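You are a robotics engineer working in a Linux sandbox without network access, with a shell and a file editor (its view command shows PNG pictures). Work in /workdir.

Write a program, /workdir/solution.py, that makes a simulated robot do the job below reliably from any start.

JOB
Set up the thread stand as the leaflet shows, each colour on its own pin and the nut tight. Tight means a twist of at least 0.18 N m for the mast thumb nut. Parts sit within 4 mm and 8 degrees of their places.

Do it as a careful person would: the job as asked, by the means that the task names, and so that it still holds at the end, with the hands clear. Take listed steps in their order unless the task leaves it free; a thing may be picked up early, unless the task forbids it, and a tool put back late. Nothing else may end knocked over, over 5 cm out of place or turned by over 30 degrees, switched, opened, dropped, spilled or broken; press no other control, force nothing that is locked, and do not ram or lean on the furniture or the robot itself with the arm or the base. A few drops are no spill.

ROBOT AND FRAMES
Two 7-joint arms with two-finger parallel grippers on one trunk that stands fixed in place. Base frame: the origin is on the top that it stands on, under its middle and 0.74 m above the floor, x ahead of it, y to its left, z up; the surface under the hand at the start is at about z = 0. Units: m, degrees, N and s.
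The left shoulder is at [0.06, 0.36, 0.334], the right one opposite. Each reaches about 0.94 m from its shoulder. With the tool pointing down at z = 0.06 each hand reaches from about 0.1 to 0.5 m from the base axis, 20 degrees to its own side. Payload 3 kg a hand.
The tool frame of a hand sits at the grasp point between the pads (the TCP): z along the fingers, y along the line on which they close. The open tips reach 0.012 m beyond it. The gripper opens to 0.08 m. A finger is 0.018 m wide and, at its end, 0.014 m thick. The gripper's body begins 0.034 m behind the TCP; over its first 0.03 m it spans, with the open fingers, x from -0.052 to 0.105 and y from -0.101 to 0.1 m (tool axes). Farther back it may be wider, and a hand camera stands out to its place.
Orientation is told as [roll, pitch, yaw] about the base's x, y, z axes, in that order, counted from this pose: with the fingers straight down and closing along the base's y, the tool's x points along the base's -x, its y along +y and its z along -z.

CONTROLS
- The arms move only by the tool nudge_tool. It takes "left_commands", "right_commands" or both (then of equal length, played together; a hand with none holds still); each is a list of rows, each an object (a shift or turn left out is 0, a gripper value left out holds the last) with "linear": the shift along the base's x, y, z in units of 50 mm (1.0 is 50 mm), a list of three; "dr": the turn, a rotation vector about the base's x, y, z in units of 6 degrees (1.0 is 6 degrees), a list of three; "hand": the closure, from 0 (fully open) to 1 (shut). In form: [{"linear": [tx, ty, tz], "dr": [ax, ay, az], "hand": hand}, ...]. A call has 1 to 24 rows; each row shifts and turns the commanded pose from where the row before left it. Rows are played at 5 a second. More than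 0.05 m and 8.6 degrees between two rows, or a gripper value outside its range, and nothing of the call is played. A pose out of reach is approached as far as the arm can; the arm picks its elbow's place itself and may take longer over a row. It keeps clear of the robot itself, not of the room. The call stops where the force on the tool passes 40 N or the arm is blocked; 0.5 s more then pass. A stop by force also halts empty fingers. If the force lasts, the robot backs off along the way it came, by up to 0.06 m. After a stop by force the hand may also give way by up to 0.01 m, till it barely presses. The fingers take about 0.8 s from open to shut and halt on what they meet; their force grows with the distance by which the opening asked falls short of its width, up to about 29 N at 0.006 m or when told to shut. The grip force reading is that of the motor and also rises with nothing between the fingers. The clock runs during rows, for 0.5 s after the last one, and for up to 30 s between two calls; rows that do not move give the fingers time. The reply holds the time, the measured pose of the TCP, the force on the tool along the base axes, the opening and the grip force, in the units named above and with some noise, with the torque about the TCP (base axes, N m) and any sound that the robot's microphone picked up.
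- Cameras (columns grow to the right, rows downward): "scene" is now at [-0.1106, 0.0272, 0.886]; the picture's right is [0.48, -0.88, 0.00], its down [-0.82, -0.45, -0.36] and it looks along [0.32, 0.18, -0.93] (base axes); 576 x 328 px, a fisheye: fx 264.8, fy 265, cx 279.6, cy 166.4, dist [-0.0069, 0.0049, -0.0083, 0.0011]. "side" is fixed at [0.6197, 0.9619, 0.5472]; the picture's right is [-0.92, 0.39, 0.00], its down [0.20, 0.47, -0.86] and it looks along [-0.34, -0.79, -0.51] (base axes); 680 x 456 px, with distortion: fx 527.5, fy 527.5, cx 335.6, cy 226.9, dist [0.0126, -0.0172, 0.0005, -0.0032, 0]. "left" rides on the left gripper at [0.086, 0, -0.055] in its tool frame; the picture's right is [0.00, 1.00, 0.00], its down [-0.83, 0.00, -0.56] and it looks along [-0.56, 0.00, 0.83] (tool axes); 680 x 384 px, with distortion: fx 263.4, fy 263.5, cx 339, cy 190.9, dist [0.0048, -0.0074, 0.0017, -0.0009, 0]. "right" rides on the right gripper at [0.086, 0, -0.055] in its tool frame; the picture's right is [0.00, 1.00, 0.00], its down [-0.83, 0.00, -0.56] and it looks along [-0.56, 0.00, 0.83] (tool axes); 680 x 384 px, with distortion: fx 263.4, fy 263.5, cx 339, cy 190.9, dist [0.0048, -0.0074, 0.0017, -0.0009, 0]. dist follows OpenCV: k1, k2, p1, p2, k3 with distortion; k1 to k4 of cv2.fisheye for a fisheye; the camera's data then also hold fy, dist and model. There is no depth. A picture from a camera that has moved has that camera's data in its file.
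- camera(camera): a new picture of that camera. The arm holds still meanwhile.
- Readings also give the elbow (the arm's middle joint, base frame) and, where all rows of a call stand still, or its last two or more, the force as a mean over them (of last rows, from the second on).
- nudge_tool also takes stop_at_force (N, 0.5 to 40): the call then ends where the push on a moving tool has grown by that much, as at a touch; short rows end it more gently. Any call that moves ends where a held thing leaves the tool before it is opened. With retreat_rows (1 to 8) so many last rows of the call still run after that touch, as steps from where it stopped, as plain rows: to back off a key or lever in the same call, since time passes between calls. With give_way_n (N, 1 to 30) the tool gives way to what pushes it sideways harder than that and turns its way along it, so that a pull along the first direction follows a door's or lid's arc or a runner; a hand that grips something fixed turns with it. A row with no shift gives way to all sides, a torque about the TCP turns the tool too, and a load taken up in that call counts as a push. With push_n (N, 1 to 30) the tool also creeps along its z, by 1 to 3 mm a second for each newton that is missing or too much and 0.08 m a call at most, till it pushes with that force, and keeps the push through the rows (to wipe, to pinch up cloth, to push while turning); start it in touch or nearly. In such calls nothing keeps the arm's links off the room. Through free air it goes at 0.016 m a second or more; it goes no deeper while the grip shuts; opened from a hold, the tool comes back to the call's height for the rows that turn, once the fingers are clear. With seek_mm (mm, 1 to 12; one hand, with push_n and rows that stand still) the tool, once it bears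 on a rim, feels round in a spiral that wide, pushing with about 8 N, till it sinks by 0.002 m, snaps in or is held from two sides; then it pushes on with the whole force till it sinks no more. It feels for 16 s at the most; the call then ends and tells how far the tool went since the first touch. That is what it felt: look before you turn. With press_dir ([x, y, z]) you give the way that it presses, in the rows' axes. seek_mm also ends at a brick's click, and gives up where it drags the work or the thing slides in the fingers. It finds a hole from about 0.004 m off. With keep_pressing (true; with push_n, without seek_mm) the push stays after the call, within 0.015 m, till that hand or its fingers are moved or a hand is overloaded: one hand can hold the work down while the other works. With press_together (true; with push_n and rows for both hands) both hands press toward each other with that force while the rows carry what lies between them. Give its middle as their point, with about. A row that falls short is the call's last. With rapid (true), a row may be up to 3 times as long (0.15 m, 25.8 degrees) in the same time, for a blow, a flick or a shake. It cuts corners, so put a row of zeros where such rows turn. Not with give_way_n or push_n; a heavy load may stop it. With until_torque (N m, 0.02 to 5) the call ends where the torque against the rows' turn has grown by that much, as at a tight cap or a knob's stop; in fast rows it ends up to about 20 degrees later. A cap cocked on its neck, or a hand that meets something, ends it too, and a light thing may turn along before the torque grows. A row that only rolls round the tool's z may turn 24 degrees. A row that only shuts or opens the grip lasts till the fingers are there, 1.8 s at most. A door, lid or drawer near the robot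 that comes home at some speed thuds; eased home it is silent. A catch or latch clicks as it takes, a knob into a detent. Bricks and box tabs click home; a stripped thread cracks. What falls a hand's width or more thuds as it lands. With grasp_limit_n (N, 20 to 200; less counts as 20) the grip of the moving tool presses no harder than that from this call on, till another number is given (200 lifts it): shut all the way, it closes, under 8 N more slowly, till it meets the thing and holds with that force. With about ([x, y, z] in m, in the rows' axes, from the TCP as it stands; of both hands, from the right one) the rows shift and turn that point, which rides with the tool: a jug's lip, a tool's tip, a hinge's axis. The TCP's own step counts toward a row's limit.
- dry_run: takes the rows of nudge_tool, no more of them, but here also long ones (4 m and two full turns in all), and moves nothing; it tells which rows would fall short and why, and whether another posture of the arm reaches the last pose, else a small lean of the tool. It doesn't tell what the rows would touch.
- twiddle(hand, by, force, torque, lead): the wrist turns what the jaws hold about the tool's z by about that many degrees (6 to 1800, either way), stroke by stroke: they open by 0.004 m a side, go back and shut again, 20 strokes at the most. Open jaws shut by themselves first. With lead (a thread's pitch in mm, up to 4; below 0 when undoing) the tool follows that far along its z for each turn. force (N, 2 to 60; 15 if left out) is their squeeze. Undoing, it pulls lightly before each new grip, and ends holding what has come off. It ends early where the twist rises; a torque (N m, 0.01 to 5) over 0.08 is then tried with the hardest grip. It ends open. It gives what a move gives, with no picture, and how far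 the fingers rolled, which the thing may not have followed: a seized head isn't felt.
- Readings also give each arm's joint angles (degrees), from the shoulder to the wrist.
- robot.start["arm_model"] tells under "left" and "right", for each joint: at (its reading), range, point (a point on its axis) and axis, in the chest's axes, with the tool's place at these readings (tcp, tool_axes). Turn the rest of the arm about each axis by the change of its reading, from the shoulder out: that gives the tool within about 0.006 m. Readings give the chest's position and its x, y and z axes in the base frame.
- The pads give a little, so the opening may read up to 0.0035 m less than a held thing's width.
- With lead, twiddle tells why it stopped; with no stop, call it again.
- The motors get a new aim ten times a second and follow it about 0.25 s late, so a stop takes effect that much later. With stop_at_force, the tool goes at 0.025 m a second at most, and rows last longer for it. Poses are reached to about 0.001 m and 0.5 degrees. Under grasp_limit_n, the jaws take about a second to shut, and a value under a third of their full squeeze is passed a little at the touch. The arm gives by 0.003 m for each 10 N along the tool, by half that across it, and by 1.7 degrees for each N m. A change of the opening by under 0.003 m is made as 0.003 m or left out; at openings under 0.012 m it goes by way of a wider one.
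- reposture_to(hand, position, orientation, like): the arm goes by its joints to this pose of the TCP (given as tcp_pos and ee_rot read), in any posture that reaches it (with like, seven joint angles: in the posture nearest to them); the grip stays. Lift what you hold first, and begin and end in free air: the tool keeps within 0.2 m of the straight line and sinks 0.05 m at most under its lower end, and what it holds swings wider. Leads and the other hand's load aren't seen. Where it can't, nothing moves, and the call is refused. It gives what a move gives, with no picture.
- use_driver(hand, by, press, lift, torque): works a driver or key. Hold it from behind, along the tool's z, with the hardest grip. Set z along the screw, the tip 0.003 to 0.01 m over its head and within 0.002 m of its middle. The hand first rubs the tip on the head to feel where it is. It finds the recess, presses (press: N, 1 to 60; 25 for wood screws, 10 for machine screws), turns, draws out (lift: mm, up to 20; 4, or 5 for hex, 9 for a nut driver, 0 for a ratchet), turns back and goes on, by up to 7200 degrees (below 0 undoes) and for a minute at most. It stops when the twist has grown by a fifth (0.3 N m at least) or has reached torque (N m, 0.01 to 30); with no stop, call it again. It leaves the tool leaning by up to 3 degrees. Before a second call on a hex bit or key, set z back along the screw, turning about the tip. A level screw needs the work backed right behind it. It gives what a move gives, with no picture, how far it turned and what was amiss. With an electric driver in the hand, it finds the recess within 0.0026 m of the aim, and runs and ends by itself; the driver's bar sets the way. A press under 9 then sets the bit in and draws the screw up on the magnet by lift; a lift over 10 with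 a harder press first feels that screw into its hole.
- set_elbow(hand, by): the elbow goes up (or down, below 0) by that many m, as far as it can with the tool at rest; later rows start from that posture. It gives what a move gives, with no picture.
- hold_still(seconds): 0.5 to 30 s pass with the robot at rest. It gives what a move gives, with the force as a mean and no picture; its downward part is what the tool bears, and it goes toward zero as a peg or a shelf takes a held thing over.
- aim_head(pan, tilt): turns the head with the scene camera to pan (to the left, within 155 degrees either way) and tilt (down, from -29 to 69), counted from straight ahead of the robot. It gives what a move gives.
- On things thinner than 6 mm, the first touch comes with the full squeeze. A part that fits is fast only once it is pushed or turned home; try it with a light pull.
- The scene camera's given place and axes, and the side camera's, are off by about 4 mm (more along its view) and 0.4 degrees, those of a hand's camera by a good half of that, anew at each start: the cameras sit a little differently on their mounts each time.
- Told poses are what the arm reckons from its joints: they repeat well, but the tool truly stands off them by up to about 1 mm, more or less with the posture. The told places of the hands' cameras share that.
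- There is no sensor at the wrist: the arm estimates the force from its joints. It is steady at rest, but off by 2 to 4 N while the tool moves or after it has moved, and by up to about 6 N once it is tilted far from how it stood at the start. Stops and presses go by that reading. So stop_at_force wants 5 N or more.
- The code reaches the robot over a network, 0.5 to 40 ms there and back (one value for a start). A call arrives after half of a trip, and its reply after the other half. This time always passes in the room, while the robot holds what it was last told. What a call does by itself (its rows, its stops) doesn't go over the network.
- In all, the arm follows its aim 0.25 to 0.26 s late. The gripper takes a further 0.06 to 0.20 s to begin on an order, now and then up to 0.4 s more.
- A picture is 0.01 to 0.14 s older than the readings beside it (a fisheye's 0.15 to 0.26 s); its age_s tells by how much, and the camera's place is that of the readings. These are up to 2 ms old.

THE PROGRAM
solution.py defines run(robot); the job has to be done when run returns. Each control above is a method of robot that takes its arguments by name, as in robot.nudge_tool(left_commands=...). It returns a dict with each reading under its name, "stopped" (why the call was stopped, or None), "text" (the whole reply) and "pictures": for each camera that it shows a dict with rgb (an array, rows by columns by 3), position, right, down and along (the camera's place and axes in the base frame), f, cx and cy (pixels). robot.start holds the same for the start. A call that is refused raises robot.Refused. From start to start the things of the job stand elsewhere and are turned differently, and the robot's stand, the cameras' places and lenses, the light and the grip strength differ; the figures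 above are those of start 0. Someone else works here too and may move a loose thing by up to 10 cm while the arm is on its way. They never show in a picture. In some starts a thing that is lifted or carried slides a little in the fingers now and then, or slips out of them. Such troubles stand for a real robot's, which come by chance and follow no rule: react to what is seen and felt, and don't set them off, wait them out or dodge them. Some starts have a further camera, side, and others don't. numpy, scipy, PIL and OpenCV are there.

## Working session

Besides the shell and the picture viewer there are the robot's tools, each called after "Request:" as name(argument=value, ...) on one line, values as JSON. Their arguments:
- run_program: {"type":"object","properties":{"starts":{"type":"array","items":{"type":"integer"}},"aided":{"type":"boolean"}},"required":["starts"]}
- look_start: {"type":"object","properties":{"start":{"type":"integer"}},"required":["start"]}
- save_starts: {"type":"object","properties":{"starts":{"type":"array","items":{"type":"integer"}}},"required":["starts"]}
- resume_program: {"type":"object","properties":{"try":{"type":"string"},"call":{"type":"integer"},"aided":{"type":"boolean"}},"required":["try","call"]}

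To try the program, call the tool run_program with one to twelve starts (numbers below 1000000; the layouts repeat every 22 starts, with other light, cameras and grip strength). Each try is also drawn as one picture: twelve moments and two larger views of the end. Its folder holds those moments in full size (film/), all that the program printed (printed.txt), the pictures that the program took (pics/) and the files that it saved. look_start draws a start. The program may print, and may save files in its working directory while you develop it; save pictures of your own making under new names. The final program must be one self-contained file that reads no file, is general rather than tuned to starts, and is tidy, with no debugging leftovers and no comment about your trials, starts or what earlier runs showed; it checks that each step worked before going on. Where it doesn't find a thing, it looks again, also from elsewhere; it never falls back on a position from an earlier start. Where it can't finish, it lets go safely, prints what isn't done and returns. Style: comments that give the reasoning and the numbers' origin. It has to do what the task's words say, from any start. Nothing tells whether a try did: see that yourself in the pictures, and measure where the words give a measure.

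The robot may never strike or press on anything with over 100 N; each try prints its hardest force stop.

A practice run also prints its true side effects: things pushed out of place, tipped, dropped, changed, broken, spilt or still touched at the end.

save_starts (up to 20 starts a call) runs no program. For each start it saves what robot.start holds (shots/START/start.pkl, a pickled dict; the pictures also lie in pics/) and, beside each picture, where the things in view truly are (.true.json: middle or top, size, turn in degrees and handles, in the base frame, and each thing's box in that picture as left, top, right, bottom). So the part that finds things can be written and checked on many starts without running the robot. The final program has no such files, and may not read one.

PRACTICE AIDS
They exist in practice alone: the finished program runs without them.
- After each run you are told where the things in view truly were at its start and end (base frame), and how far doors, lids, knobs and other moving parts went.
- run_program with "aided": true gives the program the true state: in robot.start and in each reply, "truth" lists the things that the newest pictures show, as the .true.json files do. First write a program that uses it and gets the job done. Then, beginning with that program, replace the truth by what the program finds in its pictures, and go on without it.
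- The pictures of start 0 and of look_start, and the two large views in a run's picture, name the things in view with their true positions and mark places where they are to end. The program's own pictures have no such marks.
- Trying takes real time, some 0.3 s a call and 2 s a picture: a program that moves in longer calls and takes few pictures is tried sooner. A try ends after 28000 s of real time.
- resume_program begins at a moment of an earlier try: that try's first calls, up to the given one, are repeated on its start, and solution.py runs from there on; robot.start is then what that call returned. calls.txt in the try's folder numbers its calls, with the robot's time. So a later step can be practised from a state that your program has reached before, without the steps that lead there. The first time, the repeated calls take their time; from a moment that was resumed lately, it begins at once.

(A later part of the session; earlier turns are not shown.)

View /tmp/m.png

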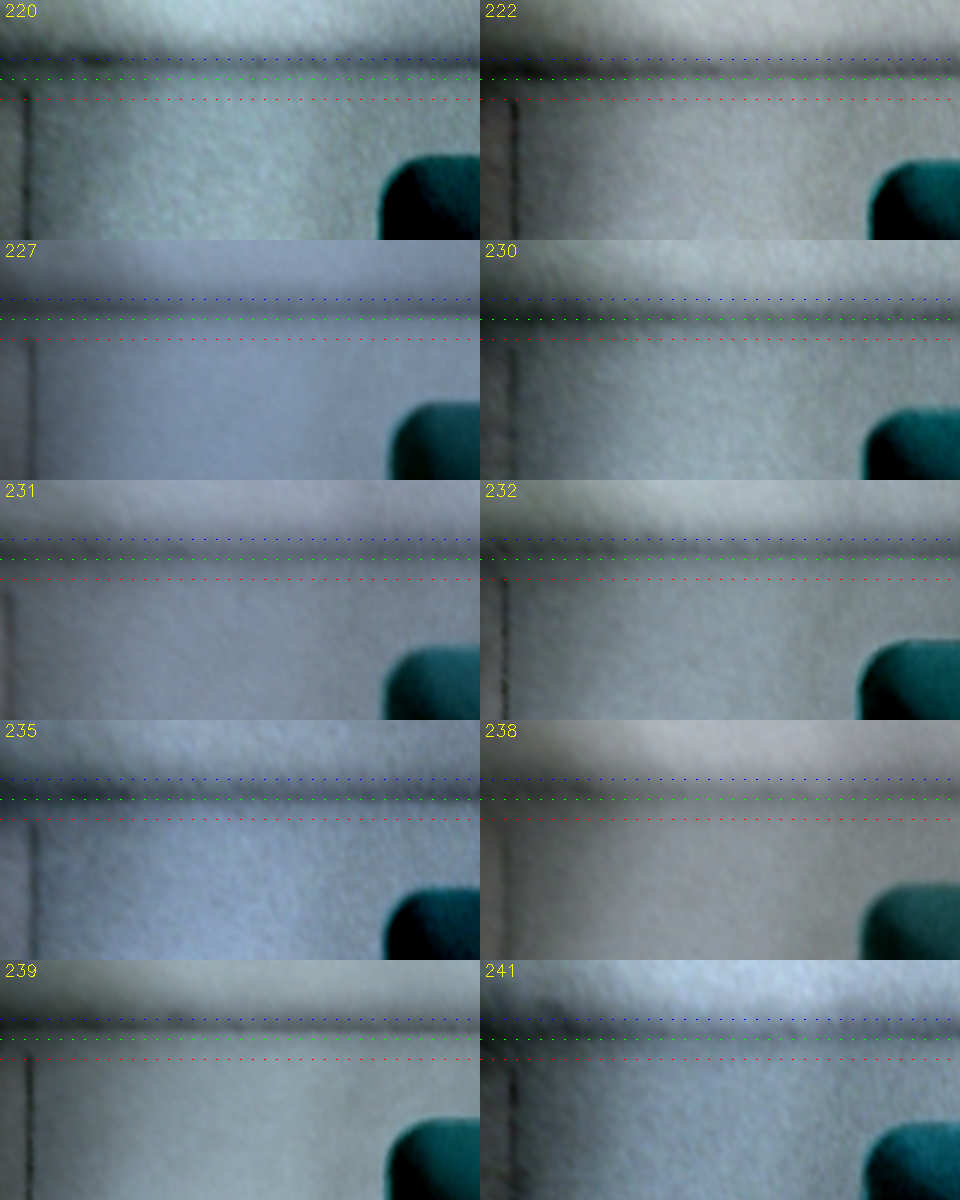

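```bash
cd /workdir/dev; ls; wc -l src/*.py; cat src/6_room.py
```

```text
base.py
blind1.py
build.py
dbg.py
drop.py
ed.py
fake.py
key.sh
kin.py
lib.py
lint.py
mkres.py
mont.py
off0.pkl
offl.py
par.pkl
par2.pkl
room.py
s1.py
s2.py
s3.py
s4.py
shapefit.py
solution_044.py
src
src_044
t1.py
t10.py
t11.py
t12.py
t13.py
t14.py
t15.py
t2.py
t3.py
t4.py
t5.py
t6.py
t7.py
t8.py
t9.py
tools.py
   136 src/1_geom.py
   180 src/2_shapes.py
   249 src/3_vision.py
   154 src/4_search.py
   133 src/5_arm.py
   255 src/6_room.py
   169 src/7_grips.py
   191 src/8_rig.py
   261 src/9a_watch.py
   431 src/9b_job.py
  2159 total
# ----------------------------------------------------------------- workplace

FAR = 3.0
TABLE_TOP = box([-FAR, -FAR, -1], [FAR, FAR, 0])
# Until the mast has been found, all of this space counts as taken: up to the mast's top on the
# table, the leaflet and the wall behind it, the shelf and lamp overhead, and the racking on the right.
UNSEEN = np.array([box([0.2, -FAR, 0], [FAR, FAR, 0.23]), box([0, -FAR, 0], [FAR, FAR, 0.13]),
                   box([0.6, -FAR, 0], [FAR, FAR, 0.26]), box([0.7, -FAR, 0], [FAR, FAR, FAR]),
                   box([0.275, -FAR, 0.71], [FAR, FAR, FAR]), box([0.275, 0.44, 0.645], [FAR, FAR, FAR]),
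                   box([0.3, -FAR, 0.672], [FAR, FAR, FAR]), box([-FAR, -FAR, 0], [0.37, -0.66, FAR])])
# The workplace's furniture, measured from the foot of the mast's rest, which is built into it.
BOARD = (-0.275, 0.033, -0.078, 0.17)
FURNITURE = np.array([
    box([-0.121, -0.30, 0], [0.18, -0.099, 0.082]),  # the bin of cloths, with its round corner
    box([-0.141, -0.30, 0], [0, -0.119, 0.082]),
    frustum(0.021, 0, 0.021, 0.082, (-0.121, -0.119)),
    box([-0.284, -0.305, 0], [-0.14, -0.147, 0.029]),  # the dish with the pressing cloth
    placed(box([-0.003, 0.08, -0.1], [0.3, 0.53, 0.325]), pose([0.06, 0, 0], about_y(30 * DEG))),  # the leaflet
    box([0.25, -FAR, 0], [FAR, FAR, FAR]),  # the wall
    box([-0.13, -0.18, 0.672], [-0.04, 0.79, FAR]),  # the lamp under the shelf
    box([-0.16, -FAR, 0.71], [FAR, FAR, FAR]),  # the shelf, and the brackets at its ends
    box([-0.16, 0.90, 0.645], [FAR, 0.95, FAR]), box([-0.16, -0.65, 0.645], [FAR, -0.60, FAR])])
LIGHT = slice(0, 4)  # of these, the bin and the dish stand loose
# The cloths heap over the rims of bin and dish. They are soft, but they blind a camera.
CLOTHS = np.array([box([-0.13, -0.29, 0], [0.17, -0.11, 0.16]), box([-0.275, -0.29, 0], [-0.15, -0.122, 0.05])])

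# Anything loose may have been moved since it was last seen, so the hands cross above all of it.
LOOSE_TOP = BOARD_TOP + CONE.height
LOOSE = box([-FAR, -FAR, -1], [FAR, FAR, LOOSE_TOP])
SNUG, ROOMY = 2.5 * MM, 20 * MM  # the least room for the hand: going straight up or down, and across
# About how near the controller lets the balls come: to their own arm's trunk, to the other arm's
# trunk, to the rest of that arm, and to the robot's body.
MARGINS = (32 * MM, 10 * MM, 35 * MM, 28 * MM)
WRIST_BERTH = 0.25  # and it keeps a wrist's centre this far from the other shoulder's


def room_left(points, solids, radii=0.0, most=0.05):
    """For each set of points (n, m, 3), its distance from the solids, up to the most that matters."""
    result = np.full(len(points), most)
    for index, cloud in enumerate(points):
        middle = (cloud.min(axis=0) + cloud.max(axis=0)) / 2
        size = np.sqrt(((cloud - middle) ** 2).sum(axis=1).max()) + np.max(radii) + most
        near = solids[plane_distances(middle[None], solids)[0].max(axis=1) < size]
        if len(near):
            planes = near.swapaxes(0, 1).reshape(-1, 4).astype(np.float32)
            gaps = (planes[:, :3] @ cloud.T.astype(np.float32) + planes[:, 3:]).reshape(SIDES + 2, len(near), -1)
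            result[index] = min(most, (gaps.max(axis=0).min(axis=0) - radii).min())
    return result


def ball_gaps(balls, radii, others, other_radii):
    apart = np.linalg.norm(balls[:, :, None] - others[:, None], axis=-1)
    return (apart - radii[:, None] - other_radii).min(axis=(1, 2))


class World:
    """What stands where, and what room that leaves the arms."""

    def __init__(self, start):
        chest = pose(start['chest position'], np.array(start['chest axes']).T)
        self.arms = {hand: Arm(start['arm_model'][hand], chest) for hand in HANDS}
        self.parts, self.rest, self.screens, self.lost = [], None, [], {}
        self.fixtures, self.floors, self.cloths = NO_SOLIDS, TABLE_TOP[None], NO_SOLIDS
        self.margins, self.brush = np.array(MARGINS), 0.0
        # The robot's still parts: the post of its head, which leans back, and the arms' feet.
        post = pose([-0.03, 0, 0.05], about_y(-9 * DEG))
        self.body = [frustum(0.05, 0, 0.05, 0.09, (-0.03, 0)), placed(frustum(0.025, 0, 0.025, 0.95), post),
                     box([-0.16, -0.07, 0.03], [-0.03, 0.07, 0.09]), box([-0.25, -0.08, 0.82], [-0.06, 0.08, 1])]
        for arm in self.arms.values():
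            foot = pose([*arm.shoulder[:2], 0])
            self.body += [placed(frustum(0.078, 0, 0.06, 0.14), foot),
                          placed(box([-0.155, -0.095, 0], [-0.02, 0.095, 0.07]), foot)]
        self.body = np.array(self.body)

    def furnish(self, mast):
        foot = pose([*mast.pose[:2, 3], 0])
        self.rest = Part(RACK, shifted(foot, UP * BOARD_TOP))
        self.screens = [self.rest, Part(BIN, shifted(foot, [0.02, -0.2, 0]))]
        racking = box([-FAR, -FAR, 0], [foot[0, 3] - 0.12, min(-0.66, foot[1, 3] - 0.30), FAR])
        self.fixtures = np.r_[placed(FURNITURE, foot), self.rest.solids(), [racking]]
        board = box([BOARD[0], BOARD[2], -1], [BOARD[1], BOARD[3], BOARD_TOP])
        self.floors, self.cloths = np.array([TABLE_TOP, placed(board, foot)]), placed(CLOTHS, foot)

    def forget(self, part):
        self.parts.remove(part)
        self.lost[part.shape] = part

    def obstacles(self, without=None):
        solids = np.r_[self.fixtures if self.rest else UNSEEN, solids_of([part for part in self.parts if part is not without])]
        mast = self.lost.get(MAST)
        if mast and mast.pose[2, 3] < 0.06 and tilt(mast.pose) < 20 * DEG:  # it may still stand thereabouts
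            solids = np.r_[solids, [frustum(0.1, 0, 0.1, mast.pose[2, 3] + MAST.height, mast.pose[:2, 3])]]
        solids[LIGHT, :, 3] += self.brush * (abs(solids[LIGHT, :, 2]) < 0.5)
        return solids

    def levels(self, point, reach=0.015):
        """The heights on which a loose part may rest, within reach of a point."""
        spots = np.r_[Shape.corners(reach, reach, 4 * MM, point[:2]), [[*point[:2], 4 * MM]]]
        plate = solids_of([part for part in self.parts if part.shape is BASE])
        on_plate, on_board, levels = inside(spots, plate), inside(spots, self.floors[1:]), set()
        if on_plate.any():
            tops = [part.pose[2, 3] + part.shape.height for part in self.parts
                    if part.shape is not MAST and part.pose[2, 3] > 0.012 and inside(part.pose[None, :3, 3] * [1, 1, 0], plate)]
            levels |= {PLATE_TOP * MM} | {np.mean([top for top in tops if abs(top - other) < 5 * MM]) - SAG for other in tops}
        if on_board.any():
            levels.add(BOARD_TOP)
        if not (on_plate | on_board).all():  # the left board isn't mapped; it begins beyond the base
            levels |= {0} if self.rest and point[1] < self.rest.pose[1, 3] + 0.36 else {0, BOARD_TOP, SLAT_TOP}
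        return np.array(sorted(levels)) + SAG

    def self_room(self, hand, postures, idle):
        """The room to spare to each part of the robot; idle is the other arm's posture."""
        balls, others = self.arms[hand].balls(postures), self.arms[other_hand(hand)].balls(idle[None])
        off_shoulder = np.linalg.norm(balls[:, WRIST_CENTRE] - self.arms[other_hand(hand)].shoulder, axis=1) - WRIST_BERTH
        return np.array([ball_gaps(balls[:, WRIST], RADII[WRIST], balls[:, TRUNK], RADII[TRUNK]),
                         np.minimum(ball_gaps(balls[:, MOVING], RADII[MOVING], others[:, TRUNK], RADII[TRUNK]), off_shoulder),
                         ball_gaps(balls[:, MOVING], RADII[MOVING], others[:, TRUNK.stop:], RADII[TRUNK.stop:]),
                         room_left(balls[:, LINKS.start:], self.body, RADII[LINKS.start:], 0.08)]) - self.margins[:, None]

    def shun(self, hand, postures, idle):
        """The controller has kept the arm from these postures: widen the margin that is tightest there."""
        rooms = self.self_room(hand, postures, idle).min(axis=1)
        if rooms.min() < 0.03:
            self.margins[rooms.argmin()] += max(0, rooms.min()) + 3 * MM


def other_hand(hand):
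    return HANDS[hand == 'left']


# --------------------------------------------------------------------- paths

STEP = 0.03  # a row's length in free air, for 0.15 m/s
# The most that each joint turns in one move by the joints: over so little, the robot goes straight.
STRIDE = np.radians([30, 30, 30, 30, 45, 45, 90])


def leg(start, end, step=STEP):
    swing = np.linalg.norm(turn_of(end[:3, :3] @ start[:3, :3].T))
    count = int(np.ceil(max(distance(start, end) / step, swing / (7.5 * DEG), 1)))
    return np.array([between(start, end, share) for share in np.arange(1, count + 1) / count])


def strides(start, end, share=1.0):
    count = int(np.ceil(abs((end - start) / STRIDE).max() / share + 1e-6))
    return np.linspace(start, end, count + 1)[1:]


def at_height(frame, z):
    return shifted(frame, UP * (z - frame[2, 3]))


# A pose that the tool might take. It comes down to it along slant, whose z is 1.
Option = namedtuple('Option', 'cost tool slant')


def station(option, cloud, level):
    """The pose on the way to an option at which the cloud is clear of the level and of all that might be loose."""
    rise = max(level, LOOSE_TOP) + ROOMY + 2 * MM - carry(option.tool, cloud)[:, 2].min()
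    return shifted(option.tool, option.slant * max(0, rise))


class Planner:
    """Plans for one hand while the other arm stands still."""

    def __init__(self, world, hand, idle, without=None):
        self.world, self.hand, self.idle = world, hand, idle
        self.arm, self.solids = world.arms[hand], world.obstacles(without)

    def room(self, postures, leeway=0.0):
        """The room to spare round the links, with some leeway toward the robot's own parts."""
        outer = room_left(self.arm.balls(postures)[:, LINKS], np.r_[self.solids, self.world.floors], RADII[LINKS])
        return np.minimum(outer - 5 * MM, self.world.self_room(self.hand, postures, self.idle).min(axis=0) + leeway)

    def stances(self, options, cloud, level, enough=40):
        """The ways to hold one of the options, coming down to it from its station.

        Each is (cost, the option's index, the posture at the station); the cheapest come first.
        """
        if not options:
            return []
        tools = np.array([option.tool for option in options])
        tops = np.array([station(option, cloud, level) for option in options])
        postures, which = self.arm.postures_for(tools)
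        costs, found = np.array([option.cost for option in options])[which] + self.arm.strain(postures), []
        for batch in np.array_split(np.argsort(costs), len(costs) // 50 + 1):
            room = np.ones(len(batch))
            for share in (0, 0.25, 0.5, 0.75, 1):
                if len(batch):
                    goals = (tools + share * (tops - tools))[which[batch]]
                    postures[batch], reached = self.arm.solve(postures[batch], goals, rounds=3 if share else 0)
                    room = np.minimum(room, self.room(postures[batch], leeway=2.5 * self.world.brush * (1 - share)))
                    batch, room = batch[reached & (room > 0)], room[reached & (room > 0)]
            found += zip(costs[batch] + 2 * ramp(room, 0.02, 0), which[batch], postures[batch])
            if len(found) >= enough:
                break
        return sorted(found, key=lambda stance: stance[0])

    def way_out(self, posture, tool, cloud):
        """The posture and pose straight above these where the hand has room to cross, or the most it can get."""
        least = min(0.0, self.room(posture[None])[0] - 2 * MM)
        snug = min(SNUG, room_left(carry(tool[None], cloud), self.solids)[0] - MM)
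        best = self.lacking_room(posture[None], cloud).sum(), posture, tool
        while best[0] < 0 and tool[2, 3] < 0.45:
            tool = shifted(tool, UP * 0.015)
            after, reached = self.arm.solve(posture[None], tool, rounds=6, to_spare=0)
            if (not reached[0] or abs(after - posture).max() > 25 * DEG or self.room(after)[0] < least
                    or room_left(carry(tool[None], cloud), self.solids)[0] < snug):
                break
            posture, room = after[0], self.lacking_room(after, cloud).sum()
            if room > best[0] + MM or room == 0:
                best = room, posture, tool
        return best[1:]

    def lacking_room(self, postures, cloud):
        """For each posture, the room that is lacking (as 0 or less) round the links, round the hand,
        and over what might be loose. The fingers have to point below the level."""
        tools = self.arm.tools(postures)
        points = carry(tools, cloud[::3])
        rooms = np.c_[self.room(postures), room_left(points, self.solids) - ROOMY, points[..., 2].min(axis=1) - LOOSE_TOP - ROOMY]
        return np.where(tools[:, 2, 2, None] < -0.2, np.minimum(rooms, 0), -1)

    def route(self, start, goal, cloud, straight=True):
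        """Postures a stride apart that lead to the goal, or None. The straight way is tried first, if
        at all, and then ways over postures that are scattered about it, ever more widely."""
        ends = np.array([start, goal])
        lacking = self.lacking_room(ends, cloud)
        spacing = 0.04 if lacking[:, 1].any() else 0.1  # of a stride: the hand can't pass through a thing unnoticed

        def free(postures):  # an end that lacks room may be left, as long as that room grows
            nearness = ramp(cdist(postures / STRIDE, ends / STRIDE), 1.5, 0)
            return (self.lacking_room(postures, cloud) >= ((lacking - 2 * MM) * nearness[..., None]).min(axis=1)).all(axis=1)

        chance = np.random.default_rng()
        for spread in (0, 0.5, 1.0, 1.5)[not straight:]:
            nodes = start + chance.random((250 if spread else 0, 1)) * (goal - start)
            nodes = np.clip(nodes + spread * STRIDE * chance.normal(size=nodes.shape), *self.arm.limits + [[0.1], [-0.1]])
            nodes = np.r_[ends, nodes[free(nodes)]] if spread else ends
            lengths, checked = cdist(nodes / STRIDE, nodes / STRIDE) ** 1.5 + 1, set()
            for _ in range(60):
                before = dijkstra(lengths, indices=1, return_predecessors=True)[1]
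                if before[0] < 0:
                    break
                hops = [(0, before[0])]
                while hops[-1][1] != 1:
                    hops.append((hops[-1][1], before[hops[-1][1]]))
                for a, b in set(hops) - checked:
                    checked.add((a, b))
                    if not free(strides(nodes[a], nodes[b], spacing)).all():
                        lengths[a, b] = lengths[b, a] = 0
                if all(lengths[hop] for hop in hops):
                    return np.concatenate([strides(nodes[a], nodes[b]) for a, b in hops])
        return None
```

```bash
cd /workdir/dev; cat src/7_grips.py
```

```text
# ----------------------------------------------------------- grips and seats

# Where the fingers take a part: (height of the TCP on its axis, width there, cost), in mm.
# Deep grips come first, since they leave room for a part to slide.
GRIPS = {PAD: [(14, 58, 0)], HOLDER: [(37, 36, 0), (46, 34, 1.5), (52, 33, 3)],
         CONE: [(92, 49, 0), (117, 29, 1), (70, 54, 1.5)], MAST: [(191, 10, 0), (150, 14, 1)],
         ARM: [(8, 20, 0), (12, 20, 3.5)], SPACER: [(14.5, 24, 0)], NUT: [(15.5, 25, 0)]}
LYING_GRIPS = {HOLDER: [(28, 38, 0)], MAST: [(160, 14, 0), (135, 14, 1)], SPACER: [(9, 24, 0)], NUT: [(11.5, 25, 0)]}
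SPINS = {MAST: 4, ARM: 2}  # a square part is taken across its flats; a round one from any side
LEANS = (0, 10, -10, 20, -20, 26, -26, 32, -32, 45, -45, 60, -60, 75, -75, 90, -90, 110, -110, 135, -135)
TIPS = {shape: (0, 10, -10, 20, -20) for shape in (HOLDER, SPACER, NUT)}  # these topple only beyond 38 degrees


class Seat:
    """Where a part belongs, in the frame of what carries it (mm).

    entry is the height over the seat at which the part meets its pin or hole, and drop
    how far it may slide by itself if the hand can't follow. play is the miss that still enters.
    """

    def __init__(self, name, shape, carrier, place, entry, drop, play, degrees=0):
        self.name, self.shape, self.carrier, self.part = name, shape, carrier, None
        self.local = pose(np.array(place) * MM, about_z(degrees * DEG))
        self.entry, self.drop, self.play = np.array([entry, drop, play]) * MM


def leaflet():
    """The seats in the leaflet's steps. Seen from the FRONT label, the cones are black and white
    in front and green and khaki behind; the lower arm serves black and khaki."""
    pins = {'black': (-1, 1), 'white': (-1, -1), 'green': (1, 1), 'khaki': (1, -1)}
    pins = {colour: np.array(side) * PIN_PITCH for colour, side in pins.items()}
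    on_pad = PLATE_TOP + 10
    return [
        [Seat(f'pad for {colour}', PAD, BASE, [*pin, PLATE_TOP], PIN_TOP - PLATE_TOP, 48, 2.5)
         for colour, pin in pins.items()],
        [Seat(f'holder for {colour}', HOLDER, BASE, [*pin, on_pad], PIN_TOP - on_pad, 12, 1.8)
         for colour, pin in pins.items()],
        [Seat('mast', MAST, BASE, [0, 0, PLATE_TOP], 46 - PLATE_TOP, 0, 2.5, degrees=45)],
        [Seat(f'{colour} cone', CONE, BASE, [*pin, on_pad], PIN_TOP - on_pad, 0, 5) for colour, pin in pins.items()],
        [Seat('lower guide arm', ARM, MAST, [0, 0, 176], 44, 12, 2.5, degrees=90)],
        [Seat('spacer', SPACER, MAST, [0, 0, 182], 38, 6, 2.5)],
        [Seat('upper guide arm', ARM, MAST, [0, 0, 200], 20, 0, 2.5)],
        [Seat('nut', NUT, MAST, [0, 0, 206], 14, 0, 1.4)]]


def spins(count):
    return [pose(axes=about_z(2 * np.pi * index / count)) for index in range(count)]


def grips(part):
    """For each grip: its cost, the tool's pose in the part's frame, the part's width there,
    and the tool poses that take the part so."""
    upright = tilt(part.pose) < 40 * DEG
    table = GRIPS[part.shape] if upright else LYING_GRIPS.get(part.shape, GRIPS[part.shape])
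    blind = part.shape is ARM  # a camera that leans down to a guide arm sees nothing beyond it
    holds = [(cost + abs(abs(lean) - (0 if upright else 45)) / 15 + 1.5 * (blind and lean < 0),
              pose(UP * height * MM, about_y(lean * DEG) @ TOOL_DOWN), width * MM)
             for height, width, cost in table for lean in LEANS if abs(lean) <= 60 or not upright]
    if part.shape is PAD and upright:  # a grip 4 mm short of the middle spares some reach; much more would squeeze the pad out
        holds += [(cost + 3, shifted(hold, [-np.sign(hold[0, 2]) * 4 * MM, 0, 0]), width)
                  for cost, hold, width in holds if 0.4 < abs(hold[0, 2]) < 0.8]
    return [(cost, hold, width, [part.pose @ spin @ hold for spin in spins(SPINS.get(part.shape, 36))])
            for cost, hold, width in sorted(holds, key=lambda grip: grip[0])]


def any_grips(world, part):
    """The same for a part that is only to be moved, however it lies: by its sides or by its ends,
    askew, away from its middle, and with one end of the palm raised. Of these many, a sample of
    the plainer ones that leave the hand room is returned."""
    long_way = np.eye(3)[0 if part.shape is ARM else 2]
    axis, reach = part.pose[:3, :3] @ long_way, np.ptp(part.shape.bulk @ long_way) / 2 - 0.012
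    offsets = np.linspace(-reach, reach, 7 if reach > 0.03 else 3) if reach > 0.01 else [0]
    quarters = range(0, 360, 180 if reach > 0.02 else 90)  # the jaws span only a short part from end to end
    lean, roll, askew, quarter, back, offset = np.array(list(product(
        LEANS[:11], (0, 14, -14, 26, -26), (0, 12, -12, 24, -24), quarters, (0, 5 * MM, 9 * MM), offsets))).T
    yaw = np.arctan2(axis[1], axis[0]) + (quarter + askew) * DEG
    tools = np.tile(np.eye(4), (len(yaw), 1, 1))
    tools[:, :3, :3] = Rotation.from_euler('ZXY', np.c_[yaw, roll * DEG, lean * DEG]).as_matrix() @ TOOL_DOWN
    tools[:, :3, 3] = part.middle + offset[:, None] * axis - back[:, None] * tools[:, :3, 2]
    costs = abs(lean) / 15 + abs(roll) / 14 + abs(askew) / 10 + back / (5 * MM) + abs(offset) / 0.03
    costs[(quarter % 180 > 0) & (offset != 0)] = np.inf
    order = np.argsort(costs + 2 * np.random.default_rng().random(len(costs)))[:np.isfinite(costs).sum()]
    holds, solids, outline = [], world.obstacles(part), hand_points(0.04)[::9]
    for batch in np.array_split(order, len(order) // 200 + 1):
        for index in batch[room_left(carry(tools[batch], outline), np.r_[solids, world.floors]) > -6 * MM]:
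            hold = inverse(part.pose) @ tools[index]
            bulk = carry(inverse(hold), part.shape.bulk)
            width = np.ptp(bulk[abs(bulk[:, 0]) < abs(bulk[:, 0]).min() + 0.02, 1])
            if width < 0.066 and pick_options(world, part, [tools[index]], width):
                holds.append((costs[index], hold, width, [tools[index]]))
        if len(holds) > 150:
            break
    return sorted(holds, key=lambda grip: grip[0])


def centred(shape, hold):
    """The hold after the jaws have shut: they draw the part to their middle."""
    if abs(hold[2, 1]) > 0.5:  # held by its ends
        return shifted(hold, UP * (shape.height / 2 - hold[2, 3]))
    return shifted(hold, -hold[:3, 1] * (hold[:2, 1] @ hold[:2, 3]))


def standing_poses(spot):
    return [pose(spot) @ spin for spin in spins(12)]


def lying_poses(world, part, spot):
    """The part at the spot as it lies now, facing any way in which it has room."""
    lying = shifted(part.pose, -np.r_[part.middle[:2], lowest(part)])
    frames = np.array(standing_poses(spot)) @ lying
    return frames[room_left(carry(frames, part.shape.bulk), world.obstacles(part)) > 0.01]


def opening(width):
    return min(0.08, width + 0.011)


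def usable(tool):
    """The fingers point downward, and close about level."""
    return tool[2, 2] < -np.cos(70 * DEG) and abs(tool[2, 1]) < np.sin(28 * DEG)


def hand_options(world, tools, gap, solids, rise_by=0.0, floor=0.0, most_lift=6 * MM, aslant=False):
    """Those tool poses that leave the hand room, down to them from straight above or, if that is
    allowed, along the fingers. A pose is raised as far as the table asks, and by up to rise_by
    for other things."""
    cloud, options = hand_points(gap), []
    for tool in filter(usable, tools):
        points = carry(tool, cloud)
        lift = max(0, 2 * MM - min(room_left(points[None], world.floors)[0], points[:, 2].min() - floor))
        if lift > most_lift + rise_by:
            continue
        cost, rise = np.inf, 0
        for extra in np.arange(lift, max(lift, rise_by) + MM / 2, 2 * MM):
            if extra / (30 * MM) > cost:
                break
            room = room_left((points + UP * extra)[None], solids)[0]
            if room > SNUG:
                cost, rise = min((cost, rise), (3 * ramp(room, 7 * MM, SNUG) + extra / (30 * MM), extra))
        cost += 2.5 * inside(points[::8], world.cloths).any()
        shares = (0, 0.4, 1) if aslant and tool[2, 2] > -np.cos(8 * DEG) else (0,)
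        for share in shares if cost < np.inf else ():
            slant = UP + share * (tool[:3, 2] / tool[2, 2] - UP)
            room = room_left(points + UP * rise + np.array([0.015, 0.04, 0.08])[:, None, None] * slant, solids).min()
            if room > SNUG:
                options.append(Option(cost + share + 2 * ramp(room, 12 * MM, SNUG) + lift / (3 * MM),
                                      shifted(tool, UP * rise), slant))
    return options


def pick_options(world, part, tools, width):
    on_slats = part.shape is ARM and lowest(part) > SLAT_TOP - 3 * MM
    lying_mast = part.shape is MAST and tilt(part.pose) > 40 * DEG  # the fingertips' corners will do for it
    return hand_options(world, tools, opening(width), world.obstacles(), floor=max(0, lowest(part) - 7 * MM * on_slats),
                        most_lift=(12 if lying_mast else 6) * MM, aslant=part.shape is not MAST or lying_mast)


def place_options(world, part, goals, hold, width, drop, tips=(0,)):
    """Tool poses that put the part, held so, at one of the goal poses; or tipped by one of some
    angles, from which it falls square by itself."""
    options, solids = [], world.obstacles(part)
    for tip in tips:
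        tipped = pose(axes=turn(hold[:3, 1] * tip * DEG))
        tipped = shifted(tipped, -UP * carry(tipped, part.shape.bulk)[:, 2].min() * (tip != 0))
        found = hand_options(world, [goal @ tipped @ hold for goal in goals], opening(width), solids, rise_by=drop)
        options += [option._replace(cost=option.cost + abs(tip) / 8) for option in found]
    return options
```

```bash
cd /workdir/dev; cat src/9b_job.py
```

```text
# ------------------------------------------------------------------- the job

HOVER = 0.012  # a part is aimed from this far over its pin
# Where to try, in units of a seat's play along the tool's x and y. The camera judges x worst.
MISSES = np.array([(0, 0), (1, 0), (-1, 0), (0, 1), (0, -1), (2, 0), (-2, 0)])
DODGES = 0.7 * np.array([(1, 0), (-1, 0), (0, 1), (0, -1), (1, 1), (-1, -1), (1, -1), (-1, 1)])
SHORT = 7 * MM  # a part may stop so far short on its pin: the fingertips reach 4 mm below a guide arm
STARTED = 5 * MM  # the nut is on its thread once it is so far down the stud
LET_FALL = 6 * MM  # the most that a part is let fall onto the table
BRUSH = 4 * MM  # the step by which the room asked for is lessened, where there is no other way
HAND_SPAN = 0.17  # a part further off than this is in no hand's way
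GOOD_ENOUGH = 3.3  # the cost of a plan that needs no bettering
TWIST, LEAST_TWIST = 0.3, 0.22  # N m: asked for, and accepted; the job wants 0.18

Plan = namedtuple('Plan', 'cost way hand part width takes seat goals tips')


class Unfinished(Exception):
    """The job can't go on."""


class Job(Watch):
    def __init__(self, robot):
        super().__init__(robot)
        self.tried = Counter()  # a way that has failed gives way to others
        self.origin = None  # where the load was taken from
        self.tight = False

    # ---- choosing what to do

    def effort(self, hand, part, options, cloud, level=0.0):
        """The cost of this hand's best stance for one of the options; infinite if it has none."""
        idle = other_hand(hand)
        planner = Planner(self.world, hand, self.parked.get(idle, self.posture(idle)), part)
        stances = planner.stances(options, cloud, level, enough=1)
        return stances[0][0] if stances else np.inf

    def can_take(self, part, holds):
        takes = [take for _, _, width, tools in holds for take in pick_options(self.world, part, tools, width)]
        return any(self.effort(hand, part, takes, hand_points(0.08)[::5]) < np.inf for hand in HANDS)

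    def best_plan(self, part, holds, seat, goals, tips=(0,), to_beat=np.inf):
        """The cheapest way to take the part in one of the holds and put it at one of the goal poses."""
        best, (drop, level) = None, (seat.drop, goals[0][2, 3] + seat.entry) if seat else (LET_FALL, 0)
        for cost, hold, width, tools in holds:
            if cost + 1 > to_beat:
                break
            takes = pick_options(self.world, part, tools, width)
            puts = takes and place_options(self.world, part, goals, hold, width, drop, tips)
            cloud = np.r_[hand_points(width)[::5], carry(inverse(hold), part.shape.bulk)]
            for hand in HANDS if puts else ():
                way = part.shape, *np.round(part.middle[:2] / 0.04), hand, round(cost, 2), hold[0, 2] > 0, width
                if self.tried[way] > 1 + self.world.brush / BRUSH:  # other means come before a third try
                    continue
                across = ramp(part.middle[1] * (1 if hand == 'right' else -1), 0.05, 0.35)  # into the other arm's half
                total = cost + 1.5 * self.tried[way] + 0.3 * (hand != self.hand) + 3 * across
                if total < to_beat:
                    total += self.effort(hand, part, takes, cloud)
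                if total < to_beat:
                    total += self.effort(hand, part, puts, cloud, level)
                if total < to_beat:
                    best, to_beat = Plan(total, way, hand, part, width, takes, seat, goals, tips), total
        return best

    def poses_on(self, seat):
        return [self.place_of(seat) @ spin for spin in spins(SPINS.get(seat.shape, 36))]

    def direct_plan(self, part, seat, to_beat=np.inf):
        holds = grips(part)
        if seat.shape is NUT:  # it is turned about the tool's own axis
            holds = [grip for grip in holds if grip[1][2, 2] < -0.999]
        return self.best_plan(part, holds, seat, self.poses_on(seat), to_beat=to_beat)

    def pairs(self, seats):
        """Which loose parts may go to which of these seats."""
        parts = self.loose(seats[0].shape)
        if seats[0].shape is not CONE:
            return [(part, seats[0]) for part in parts]
        which, where = linear_sum_assignment([[thread_misfit(part, seat.name) for seat in seats] for part in parts])
        return [(parts[index], seats[other]) for index, other in zip(which, where)]

    def choose(self, seats):
        """The easiest part first: that clears the way for the others. If there is no other way, the
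        hand may brush the bin or the dish, which are light and give way by those few mm; and at the
        bottom of a move, it is left to the controller how near the robot's own parts it may come."""
        pairs, best = self.pairs(seats), None
        for self.world.brush in np.arange(4) * BRUSH:
            for part, seat in pairs:
                best = self.direct_plan(part, seat, best.cost if best else np.inf) or best
                if best and best.cost < GOOD_ENOUGH:
                    break
            for detour, (part, seat) in product((self.staging_plan, self.clearing_plan), pairs):
                best = best or detour(part, seat)
            if best:
                return best
        # The least sure one may lie otherwise than it seemed to: it is sought anew.
        self.world.forget(min((part for part, _ in pairs), key=lambda part: part.score))
        self.tried[seats[0].shape] += 1
        raise (Mishap if self.tried[seats[0].shape] < 4 else Unfinished)(f'no way is found to take a {seats[0].shape.name}')

    def free_spots(self, part):
        """Places on the mast's board or on the bare table beside it, the roomiest first."""
        base, board = self.known(BASE)[0], self.world.floors[1:]
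        spots = np.array([(x, y, 0.0) for x in np.arange(0.2, 0.53, 0.02)
                          for y in np.arange(self.world.rest.pose[1, 3] - 0.08, base.pose[1, 3] + 0.05, 0.02)])
        off_board = plane_distances(spots, board)[:, 0, [0, 1, 3, 4]].max(axis=1)
        spots[:, 2] = np.where(off_board < 0, BOARD_TOP, 0)
        spots = spots[abs(off_board) > part.shape.radius + 0.01]
        room = plane_distances(spots + UP * 4 * MM, self.world.obstacles(part)).max(axis=2).min(axis=1)
        off_shoulder = cdist(spots[:, :2], [arm.shoulder[:2] for arm in self.world.arms.values()]).min(axis=1)
        cramped = ramp(off_shoulder, 0.34, 0.31)  # there the elbow can't fold enough for a hand that points down
        order = np.argsort(-np.minimum(room, 0.1) + 0.1 * np.hypot(spots[:, 0] - 0.38, spots[:, 1]) + 0.05 * cramped)
        chosen = []
        for spot in spots[order][room[order] > part.shape.radius + 0.015]:
            if all(np.linalg.norm(spot - other) > 0.05 for other in chosen):
                chosen.append(spot)
        return chosen[:6]

    def righting_plan(self, part, spot):
        """Stand the part up at the spot; or, from its head, lay it on its side there."""
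        if tilt(part.pose) > 150 * DEG and part.shape in FALLEN:
            sides = [shifted(side, spot) for side in resting_poses(part.shape, FALLEN[part.shape][:1])]
            return self.best_plan(part, grips(part), None, [side @ spin for side in sides[::2] for spin in spins(2)])
        return self.best_plan(part, grips(part), None, standing_poses(spot), TIPS.get(part.shape, (0,)))

    def staging_plan(self, part, seat):
        """A part that no one grip brings to its seat is first put down where one does. If it
        can't be stood up at once, it is laid in the open, facing a way from which it can."""
        def cost_from(frame, planner, aim):
            real, part.pose = part.pose, frame
            onward, part.pose = planner(part, aim), real
            return onward.cost if onward else np.inf

        holds = any_grips(self.world, part)
        if not self.can_take(part, grips(part) + holds):
            return None
        spots = []
        for spot in self.free_spots(part):
            if cost_from(pose(spot), self.direct_plan, seat) < np.inf:
                spots.append(spot)
                plan = self.righting_plan(part, spot)
                if plan:
                    return plan
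        for spot in spots if holds else ():
            goals = lying_poses(self.world, part, spot)
            costs = np.array([cost_from(goal, self.righting_plan, spot) for goal in goals])
            plan = costs.min(initial=np.inf) < np.inf and self.best_plan(part, holds, None, goals[costs < costs.min() + 2])
            if plan:
                return plan
        return None

    def clearing_plan(self, part, seat):
        """If it is loose neighbours that keep the hand from the part, the nearest is moved away."""
        others = [other for shape in (NUT, SPACER, HOLDER, PAD, CONE) for other in self.loose(shape)
                  if other is not part and distance(other.pose, part.pose) < HAND_SPAN]
        everything, self.world.parts = self.world.parts, [known for known in self.world.parts if known not in others]
        would_help = others and (self.direct_plan(part, seat) or self.staging_plan(part, seat))
        self.world.parts = everything
        for other in sorted(others, key=lambda other: distance(other.pose, part.pose)) if would_help else ():
            for spot in self.free_spots(other):
                plan = np.linalg.norm(spot - part.middle) > HAND_SPAN + 0.02 and self.righting_plan(other, spot)
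                if plan:
                    return plan
        return None

    # ---- taking and putting

    def take(self, plan):
        """Look from the station and again from just over the part, so that a part that is being
        moved shows as two pictures that disagree; then grip it and lift it."""
        part, planned = plan.part, plan.part.pose
        top = carry(planned, part.shape.bulk)[:, 2].max()
        self.use(plan.hand)
        self.width = plan.width
        self.release()
        hold = inverse(planned) @ self.approach(plan.takes, level=top)
        views, above = [], self.tool
        for last in (False, True):
            if not views or not inside(carry(self.tool, LENS[None]), self.world.cloths)[0]:
                views.append(self.look())
                self.watch(views[-1])
            others = self.in_view(part)
            if distance(part.pose, planned) < 6 * MM:
                settle(part, views, others, self.world)
            moved = distance(part.pose, planned) > 6 * MM or angle_between(part.pose[:3, 2], planned[:3, 2]) > 6 * DEG
            newest, shown = support(part, views[-1:], others, slack=2)
            if part.score < (FOUND if moved else DOUBTFUL) or (shown > 0.3 and newest < GONE / 2):
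                self.world.forget(part)
                raise Mishap(f'a {part.shape.name} is not where it was')
            tool = part.pose @ hold  # a part that tilts a little more than it seemed to may take the hand too low
            tool = shifted(tool, UP * max(0, 1.5 * MM - room_left(carry(tool[None], self.cloud), self.world.floors)[0]))
            room = room_left(carry(leg(self.tool, tool, 0.015), self.cloud), self.world.obstacles(part)).min()
            if moved or room < 0:
                raise Mishap(f'things have changed round a {part.shape.name}')
            goal = tool if last else between(tool, above, ramp(top + 0.024, tool[2, 3], above[2, 3]))
            if not self.feel_to(goal) and distance(self.tool, goal) > 3 * MM:
                raise Mishap(f'the hand met something on its way down to a {part.shape.name}')
        self.set_gap(0)
        if abs(self.gap - plan.width) > 0.25 * plan.width + 3 * MM:
            self.release()
            raise Mishap(f'the jaws did not get hold of a {part.shape.name}')
        self.grasp = self.hold = centred(part.shape, inverse(part.pose) @ self.tool)
        self.load, self.origin = part, part.pose
        if not self.feel_to(shifted(self.tool, above[:3, 3] - tool[:3, 3]), force=20):
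            self.feel_to(tool)
            self.release()
            raise Mishap(f'the {part.shape.name} does not come free')

    def put_down(self, goals, tips):
        part = self.load
        tool = self.approach(place_options(self.world, part, goals, self.hold, self.width, LET_FALL, tips))
        view = self.look()
        view.screens = np.r_[view.screens, part.solids()]
        self.watch(view)
        if room_left(carry(leg(self.tool, tool, 0.015), self.cloud), self.world.obstacles(part)).min() < 0:
            raise Mishap('the spot is no longer free')
        self.feel_to(shifted(tool, UP * 0.015))
        self.feel_to(shifted(tool, -UP * 2 * MM), 2 * MM)
        self.release()
        if tilt(part.pose) < 30 * DEG:  # it falls square onto its foot
            part.pose = levelled(part.pose)
        part.pose = shifted(part.pose, UP * (lowest(Part(part.shape, goals[0])) + SAG - lowest(part)))
        self.feel_to(shifted(self.tool, UP * 0.03))

    def aimed(self, seat, end, height, miss=(0, 0)):
        """The tool pose that holds the load at a height over its seat; end tells how it is turned."""
        tool = self.carrier(seat).pose @ at_height(end, seat.local[2, 3] + height) @ self.hold
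        across = tool[:3, 1] * [1, 1, 0]
        return shifted(tool, seat.play * (miss[0] * np.cross(UP, across) + miss[1] * across))

    def look_from_aside(self, seat):
        """The load hides its pin, so the first picture is taken from a step aside. The mast's top
        is too small to tell its distance by one picture: it is seen from either side."""
        here, solids, views = self.tool, self.world.obstacles(self.load), []
        for steps in [(0.04, 0.02), (-0.04, -0.02)] if seat.carrier is MAST else [(0.03, -0.03, 0.015, -0.015)]:
            asides = [shifted(here, here[:3, 1] * [1, 1, 0] * step) for step in (*steps, 0)]
            room = room_left(carry(np.array(asides), self.cloud), solids)
            self.feel_to(asides[np.minimum(room, 0.01).argmax()])
            views.append(self.look_at_load())
        self.watch(views[-1])
        self.track(seat, views)
        self.feel_to(here)
        return views

    def aim(self, seat, end, asides):
        """Hover over the pin till a picture shows load and pin in line."""
        for _ in range(4):
            hover = self.aimed(seat, end, seat.entry + HOVER)
            if np.linalg.norm((hover - self.tool)[:2, 3]) > 0.015:
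                raise Mishap(f'the seat of the {seat.name} has moved')
            if not self.feel_to(at_height(hover, max(hover[2, 3], self.tool[2, 3]))) or not self.feel_to(hover):
                raise Mishap(f'the {seat.name} met something over its seat')
            self.track(seat, [*asides, self.look_at_load()])
            if distance(self.aimed(seat, end, seat.entry + HOVER), self.tool) < 2 * MM:
                return
        raise Mishap(f'the {seat.name} does not come to rest over its seat')

    def height_over(self, seat):
        return (inverse(self.place_of(seat)) @ self.load.pose)[2, 3]

    def lower(self, seat, height, step, **options):
        """Go along the seat's axis till the load is at this height over it."""
        shift = self.place_of(seat)[:3, 2] * (height - self.height_over(seat))
        self.move(leg(self.tool, shifted(self.tool, shift), step), **options)

    def thread(self, seat, end, miss):
        """Lower the load onto its pin, as far as the hand can follow. False if it has met the rim instead."""
        self.feel_to(self.aimed(seat, end, seat.entry + 3 * MM, miss))
        self.lower(seat, seat.entry - 5 * MM, 2 * MM, stop_at_force=TOUCH)
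        if seat.shape is NUT:
            return self.start_thread(seat)
        least = end[2, 3] - seat.local[2, 3]
        for options in [{'stop_at_force': TOUCH}] + [{'stop_at_force': 12, 'give_way_n': 3}] * 3:  # if it binds, the pin guides the hand
            before = self.height_over(seat)
            if least + SHORT < before < seat.entry - 2 * MM:
                self.lower(seat, least + MM, GENTLE, **options)
            if 'give_way_n' in options and self.height_over(seat) > before - 2 * MM:
                break
        enough = max(least, seat.drop) + SHORT
        for dodge in DODGES if seat.carrier is MAST else ():  # it may have passed the stud and stand on the tenon
            if enough < self.height_over(seat) < seat.entry - 5 * MM:
                self.feel_to(self.aimed(seat, end, self.height_over(seat) + 2 * MM, miss + dodge))
                self.lower(seat, least + MM, GENTLE, stop_at_force=TOUCH)
        return self.height_over(seat) < enough

    def start_thread(self, seat):
        """A light push while it turns centres the nut on the stud's tip and starts the thread."""
        spare = self.world.arms[self.hand].limits[1, 6] - self.posture(self.hand)[6] - 15 * DEG
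        rows = int(np.clip(spare / (12 * DEG), 1, 20))
        self.nudge([{'dr': [0, 0, -2]}] * rows, push_n=5)
        if self.height_over(seat) < seat.entry - STARTED:
            return True
        self.lower(seat, seat.entry + HOVER, 0.01, stop_at_force=TOUCH)
        self.nudge([{'dr': [0, 0, 2]}] * rows)
        return False

    def bring(self, seat):
        """Take the load to its seat and lower it on."""
        part = self.load
        options = place_options(self.world, part, self.poses_on(seat), self.hold, self.width, seat.drop)
        wound_back = (lambda posture: posture[6]) if seat.shape is NUT else None
        tool = self.approach(options, level=self.place_of(seat)[2, 3] + seat.entry, extra_cost=wound_back)
        end = inverse(self.carrier(seat).pose) @ tool @ inverse(self.hold)
        asides = self.look_from_aside(seat)
        for miss in MISSES:
            self.aim(seat, end, asides)
            if self.thread(seat, end, miss):
                return
            print(f'The {seat.name} has met the rim of its seat.')
        self.feel_to(shifted(self.tool, UP * HOVER))
        raise Mishap(f'the {seat.name} does not go on')

    def put_on(self, seat):
        part = self.load
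        try:
            self.bring(seat)
        except Mishap as mishap:
            if self.load or np.linalg.norm((part.pose - self.place_of(seat))[:2, 3]) > 0.008 or seat.shape is NUT:
                raise
            print(f'It may have fallen into place: {mishap}.')
            self.world.parts.append(self.world.lost.pop(part.shape))
        self.release()
        seat.part = part
        if seat.shape is NUT:
            self.tighten(seat)
        self.check(seat)

    def tighten(self, seat):
        """Run the nut down stroke by stroke, with the tool on the stud's axis, up to the twist."""
        place = self.place_of(seat)
        height = (inverse(place) @ seat.part.pose)[2, 3] + GRIPS[NUT][0][0] * MM
        self.feel_to(pose(place[:3, 3] + height * place[:3, 2], self.tool[:3, :3]))
        for _ in range(8):  # a call makes about 2.5 turns, and the stud has 6 left
            stopped = self.call('twiddle', hand=self.hand, by=1800, lead=1.0, torque=TWIST) or ''
            slipping = re.search(r'at about ([0-9.]+) N m', stopped)
            self.tight = 'rose to the torque' in stopped or bool(slipping) and float(slipping[1]) >= LEAST_TWIST
            if self.tight or 'nothing' in stopped:
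                break
        self.set_gap(0.05)

    def check(self, seat):
        """Draw the hand off and see that the part is home; if not, it counts as loose again."""
        part, place = seat.part, self.place_of(seat)
        part.pose = place
        top = place[2, 3] + max(seat.entry, part.shape.height)
        self.feel_to(at_height(self.tool, max(self.tool[2, 3], top + 0.024)), force=12)
        views = [self.look()]
        self.track(seat, views)
        if not self.sits(seat, views):
            views += self.views_round(place[:3, 3], 0.22)
            self.track(seat, views)
            if not self.sits(seat, views):
                seat.part = None
                if seat.shape is NUT and (self.tight or distance(part.pose, place) < seat.entry - STARTED):
                    raise Unfinished('the nut has stuck on its thread')  # a pull at it would draw the mast out
                if part.score < FOUND:
                    self.world.forget(part)
                raise Mishap(f'the {seat.name} is not home')

    # ---- the whole

    def set_aside(self):
        """Put the load down on a free spot, standing if the grip allows it or else as it hangs; or back."""
        part = self.load
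        spots = self.free_spots(part)
        for goals, tips in ([(standing_poses(spot), TIPS.get(part.shape, (0,))) for spot in spots]
                            + [(lying_poses(self.world, part, spot), (0,)) for spot in spots] + [([self.origin], (0,))]):
            try:
                self.put_down(goals, tips)
            except Mishap as mishap:
                print(f'Elsewhere: {mishap}.')
            if not self.load:
                return
        raise Unfinished(f'there is nowhere to put the {part.shape.name}')

    def deliver(self, plan):
        for tries_left in (2, 1, 0):
            try:
                return self.put_on(plan.seat) if plan.seat else self.put_down(plan.goals, plan.tips)
            except Mishap as mishap:
                if not self.load or not tries_left:
                    raise
                print(f'Once more: {mishap}.')
        return None

    def do_step(self, seats):
        for _ in range(10 + 4 * len(seats)):
            wanting = [seat for seat in seats if seat.part is None]
            if not wanting:
                return
            try:
                self.world.margins[:] = MARGINS
                if self.astray:
                    self.hunt_stand()
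                shape = wanting[0].shape
                self.hunt(shape, len(wanting) if shape is CONE else 1)  # the colours are told apart by comparing them
                plan = self.choose(wanting)
                self.tried[plan.way] += 1
                self.take(plan)
                self.deliver(plan)
            except Mishap as mishap:
                print(f'Once more: {mishap}.')
                if self.load:
                    self.set_aside()
        if any(seat.part is None for seat in seats):
            raise Unfinished('the tries are used up')

    def do(self):
        self.survey()
        for seats in self.steps:
            self.do_step(seats)

    def finish(self):
        """Let go of any load, get both hands clear, and say what isn't done."""
        for action in (self.set_aside, self.park):
            try:
                if self.load or action == self.park:
                    action()
            except (Unfinished, Mishap) as reason:
                print(f'At the end: {reason}.')
        left = [seat.name for seat in self.seats if seat.part is None] + ['tightening the nut'] * (not self.tight)
        print(f'Not done: {", ".join(left)}.' if left else 'The thread stand is set up, and its nut is tight.')


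def run(robot):
    job = Job(robot)
    try:
        job.do()
    except (Unfinished, Mishap) as reason:
        print(f'Stopping: {reason}.')
    job.finish()
```

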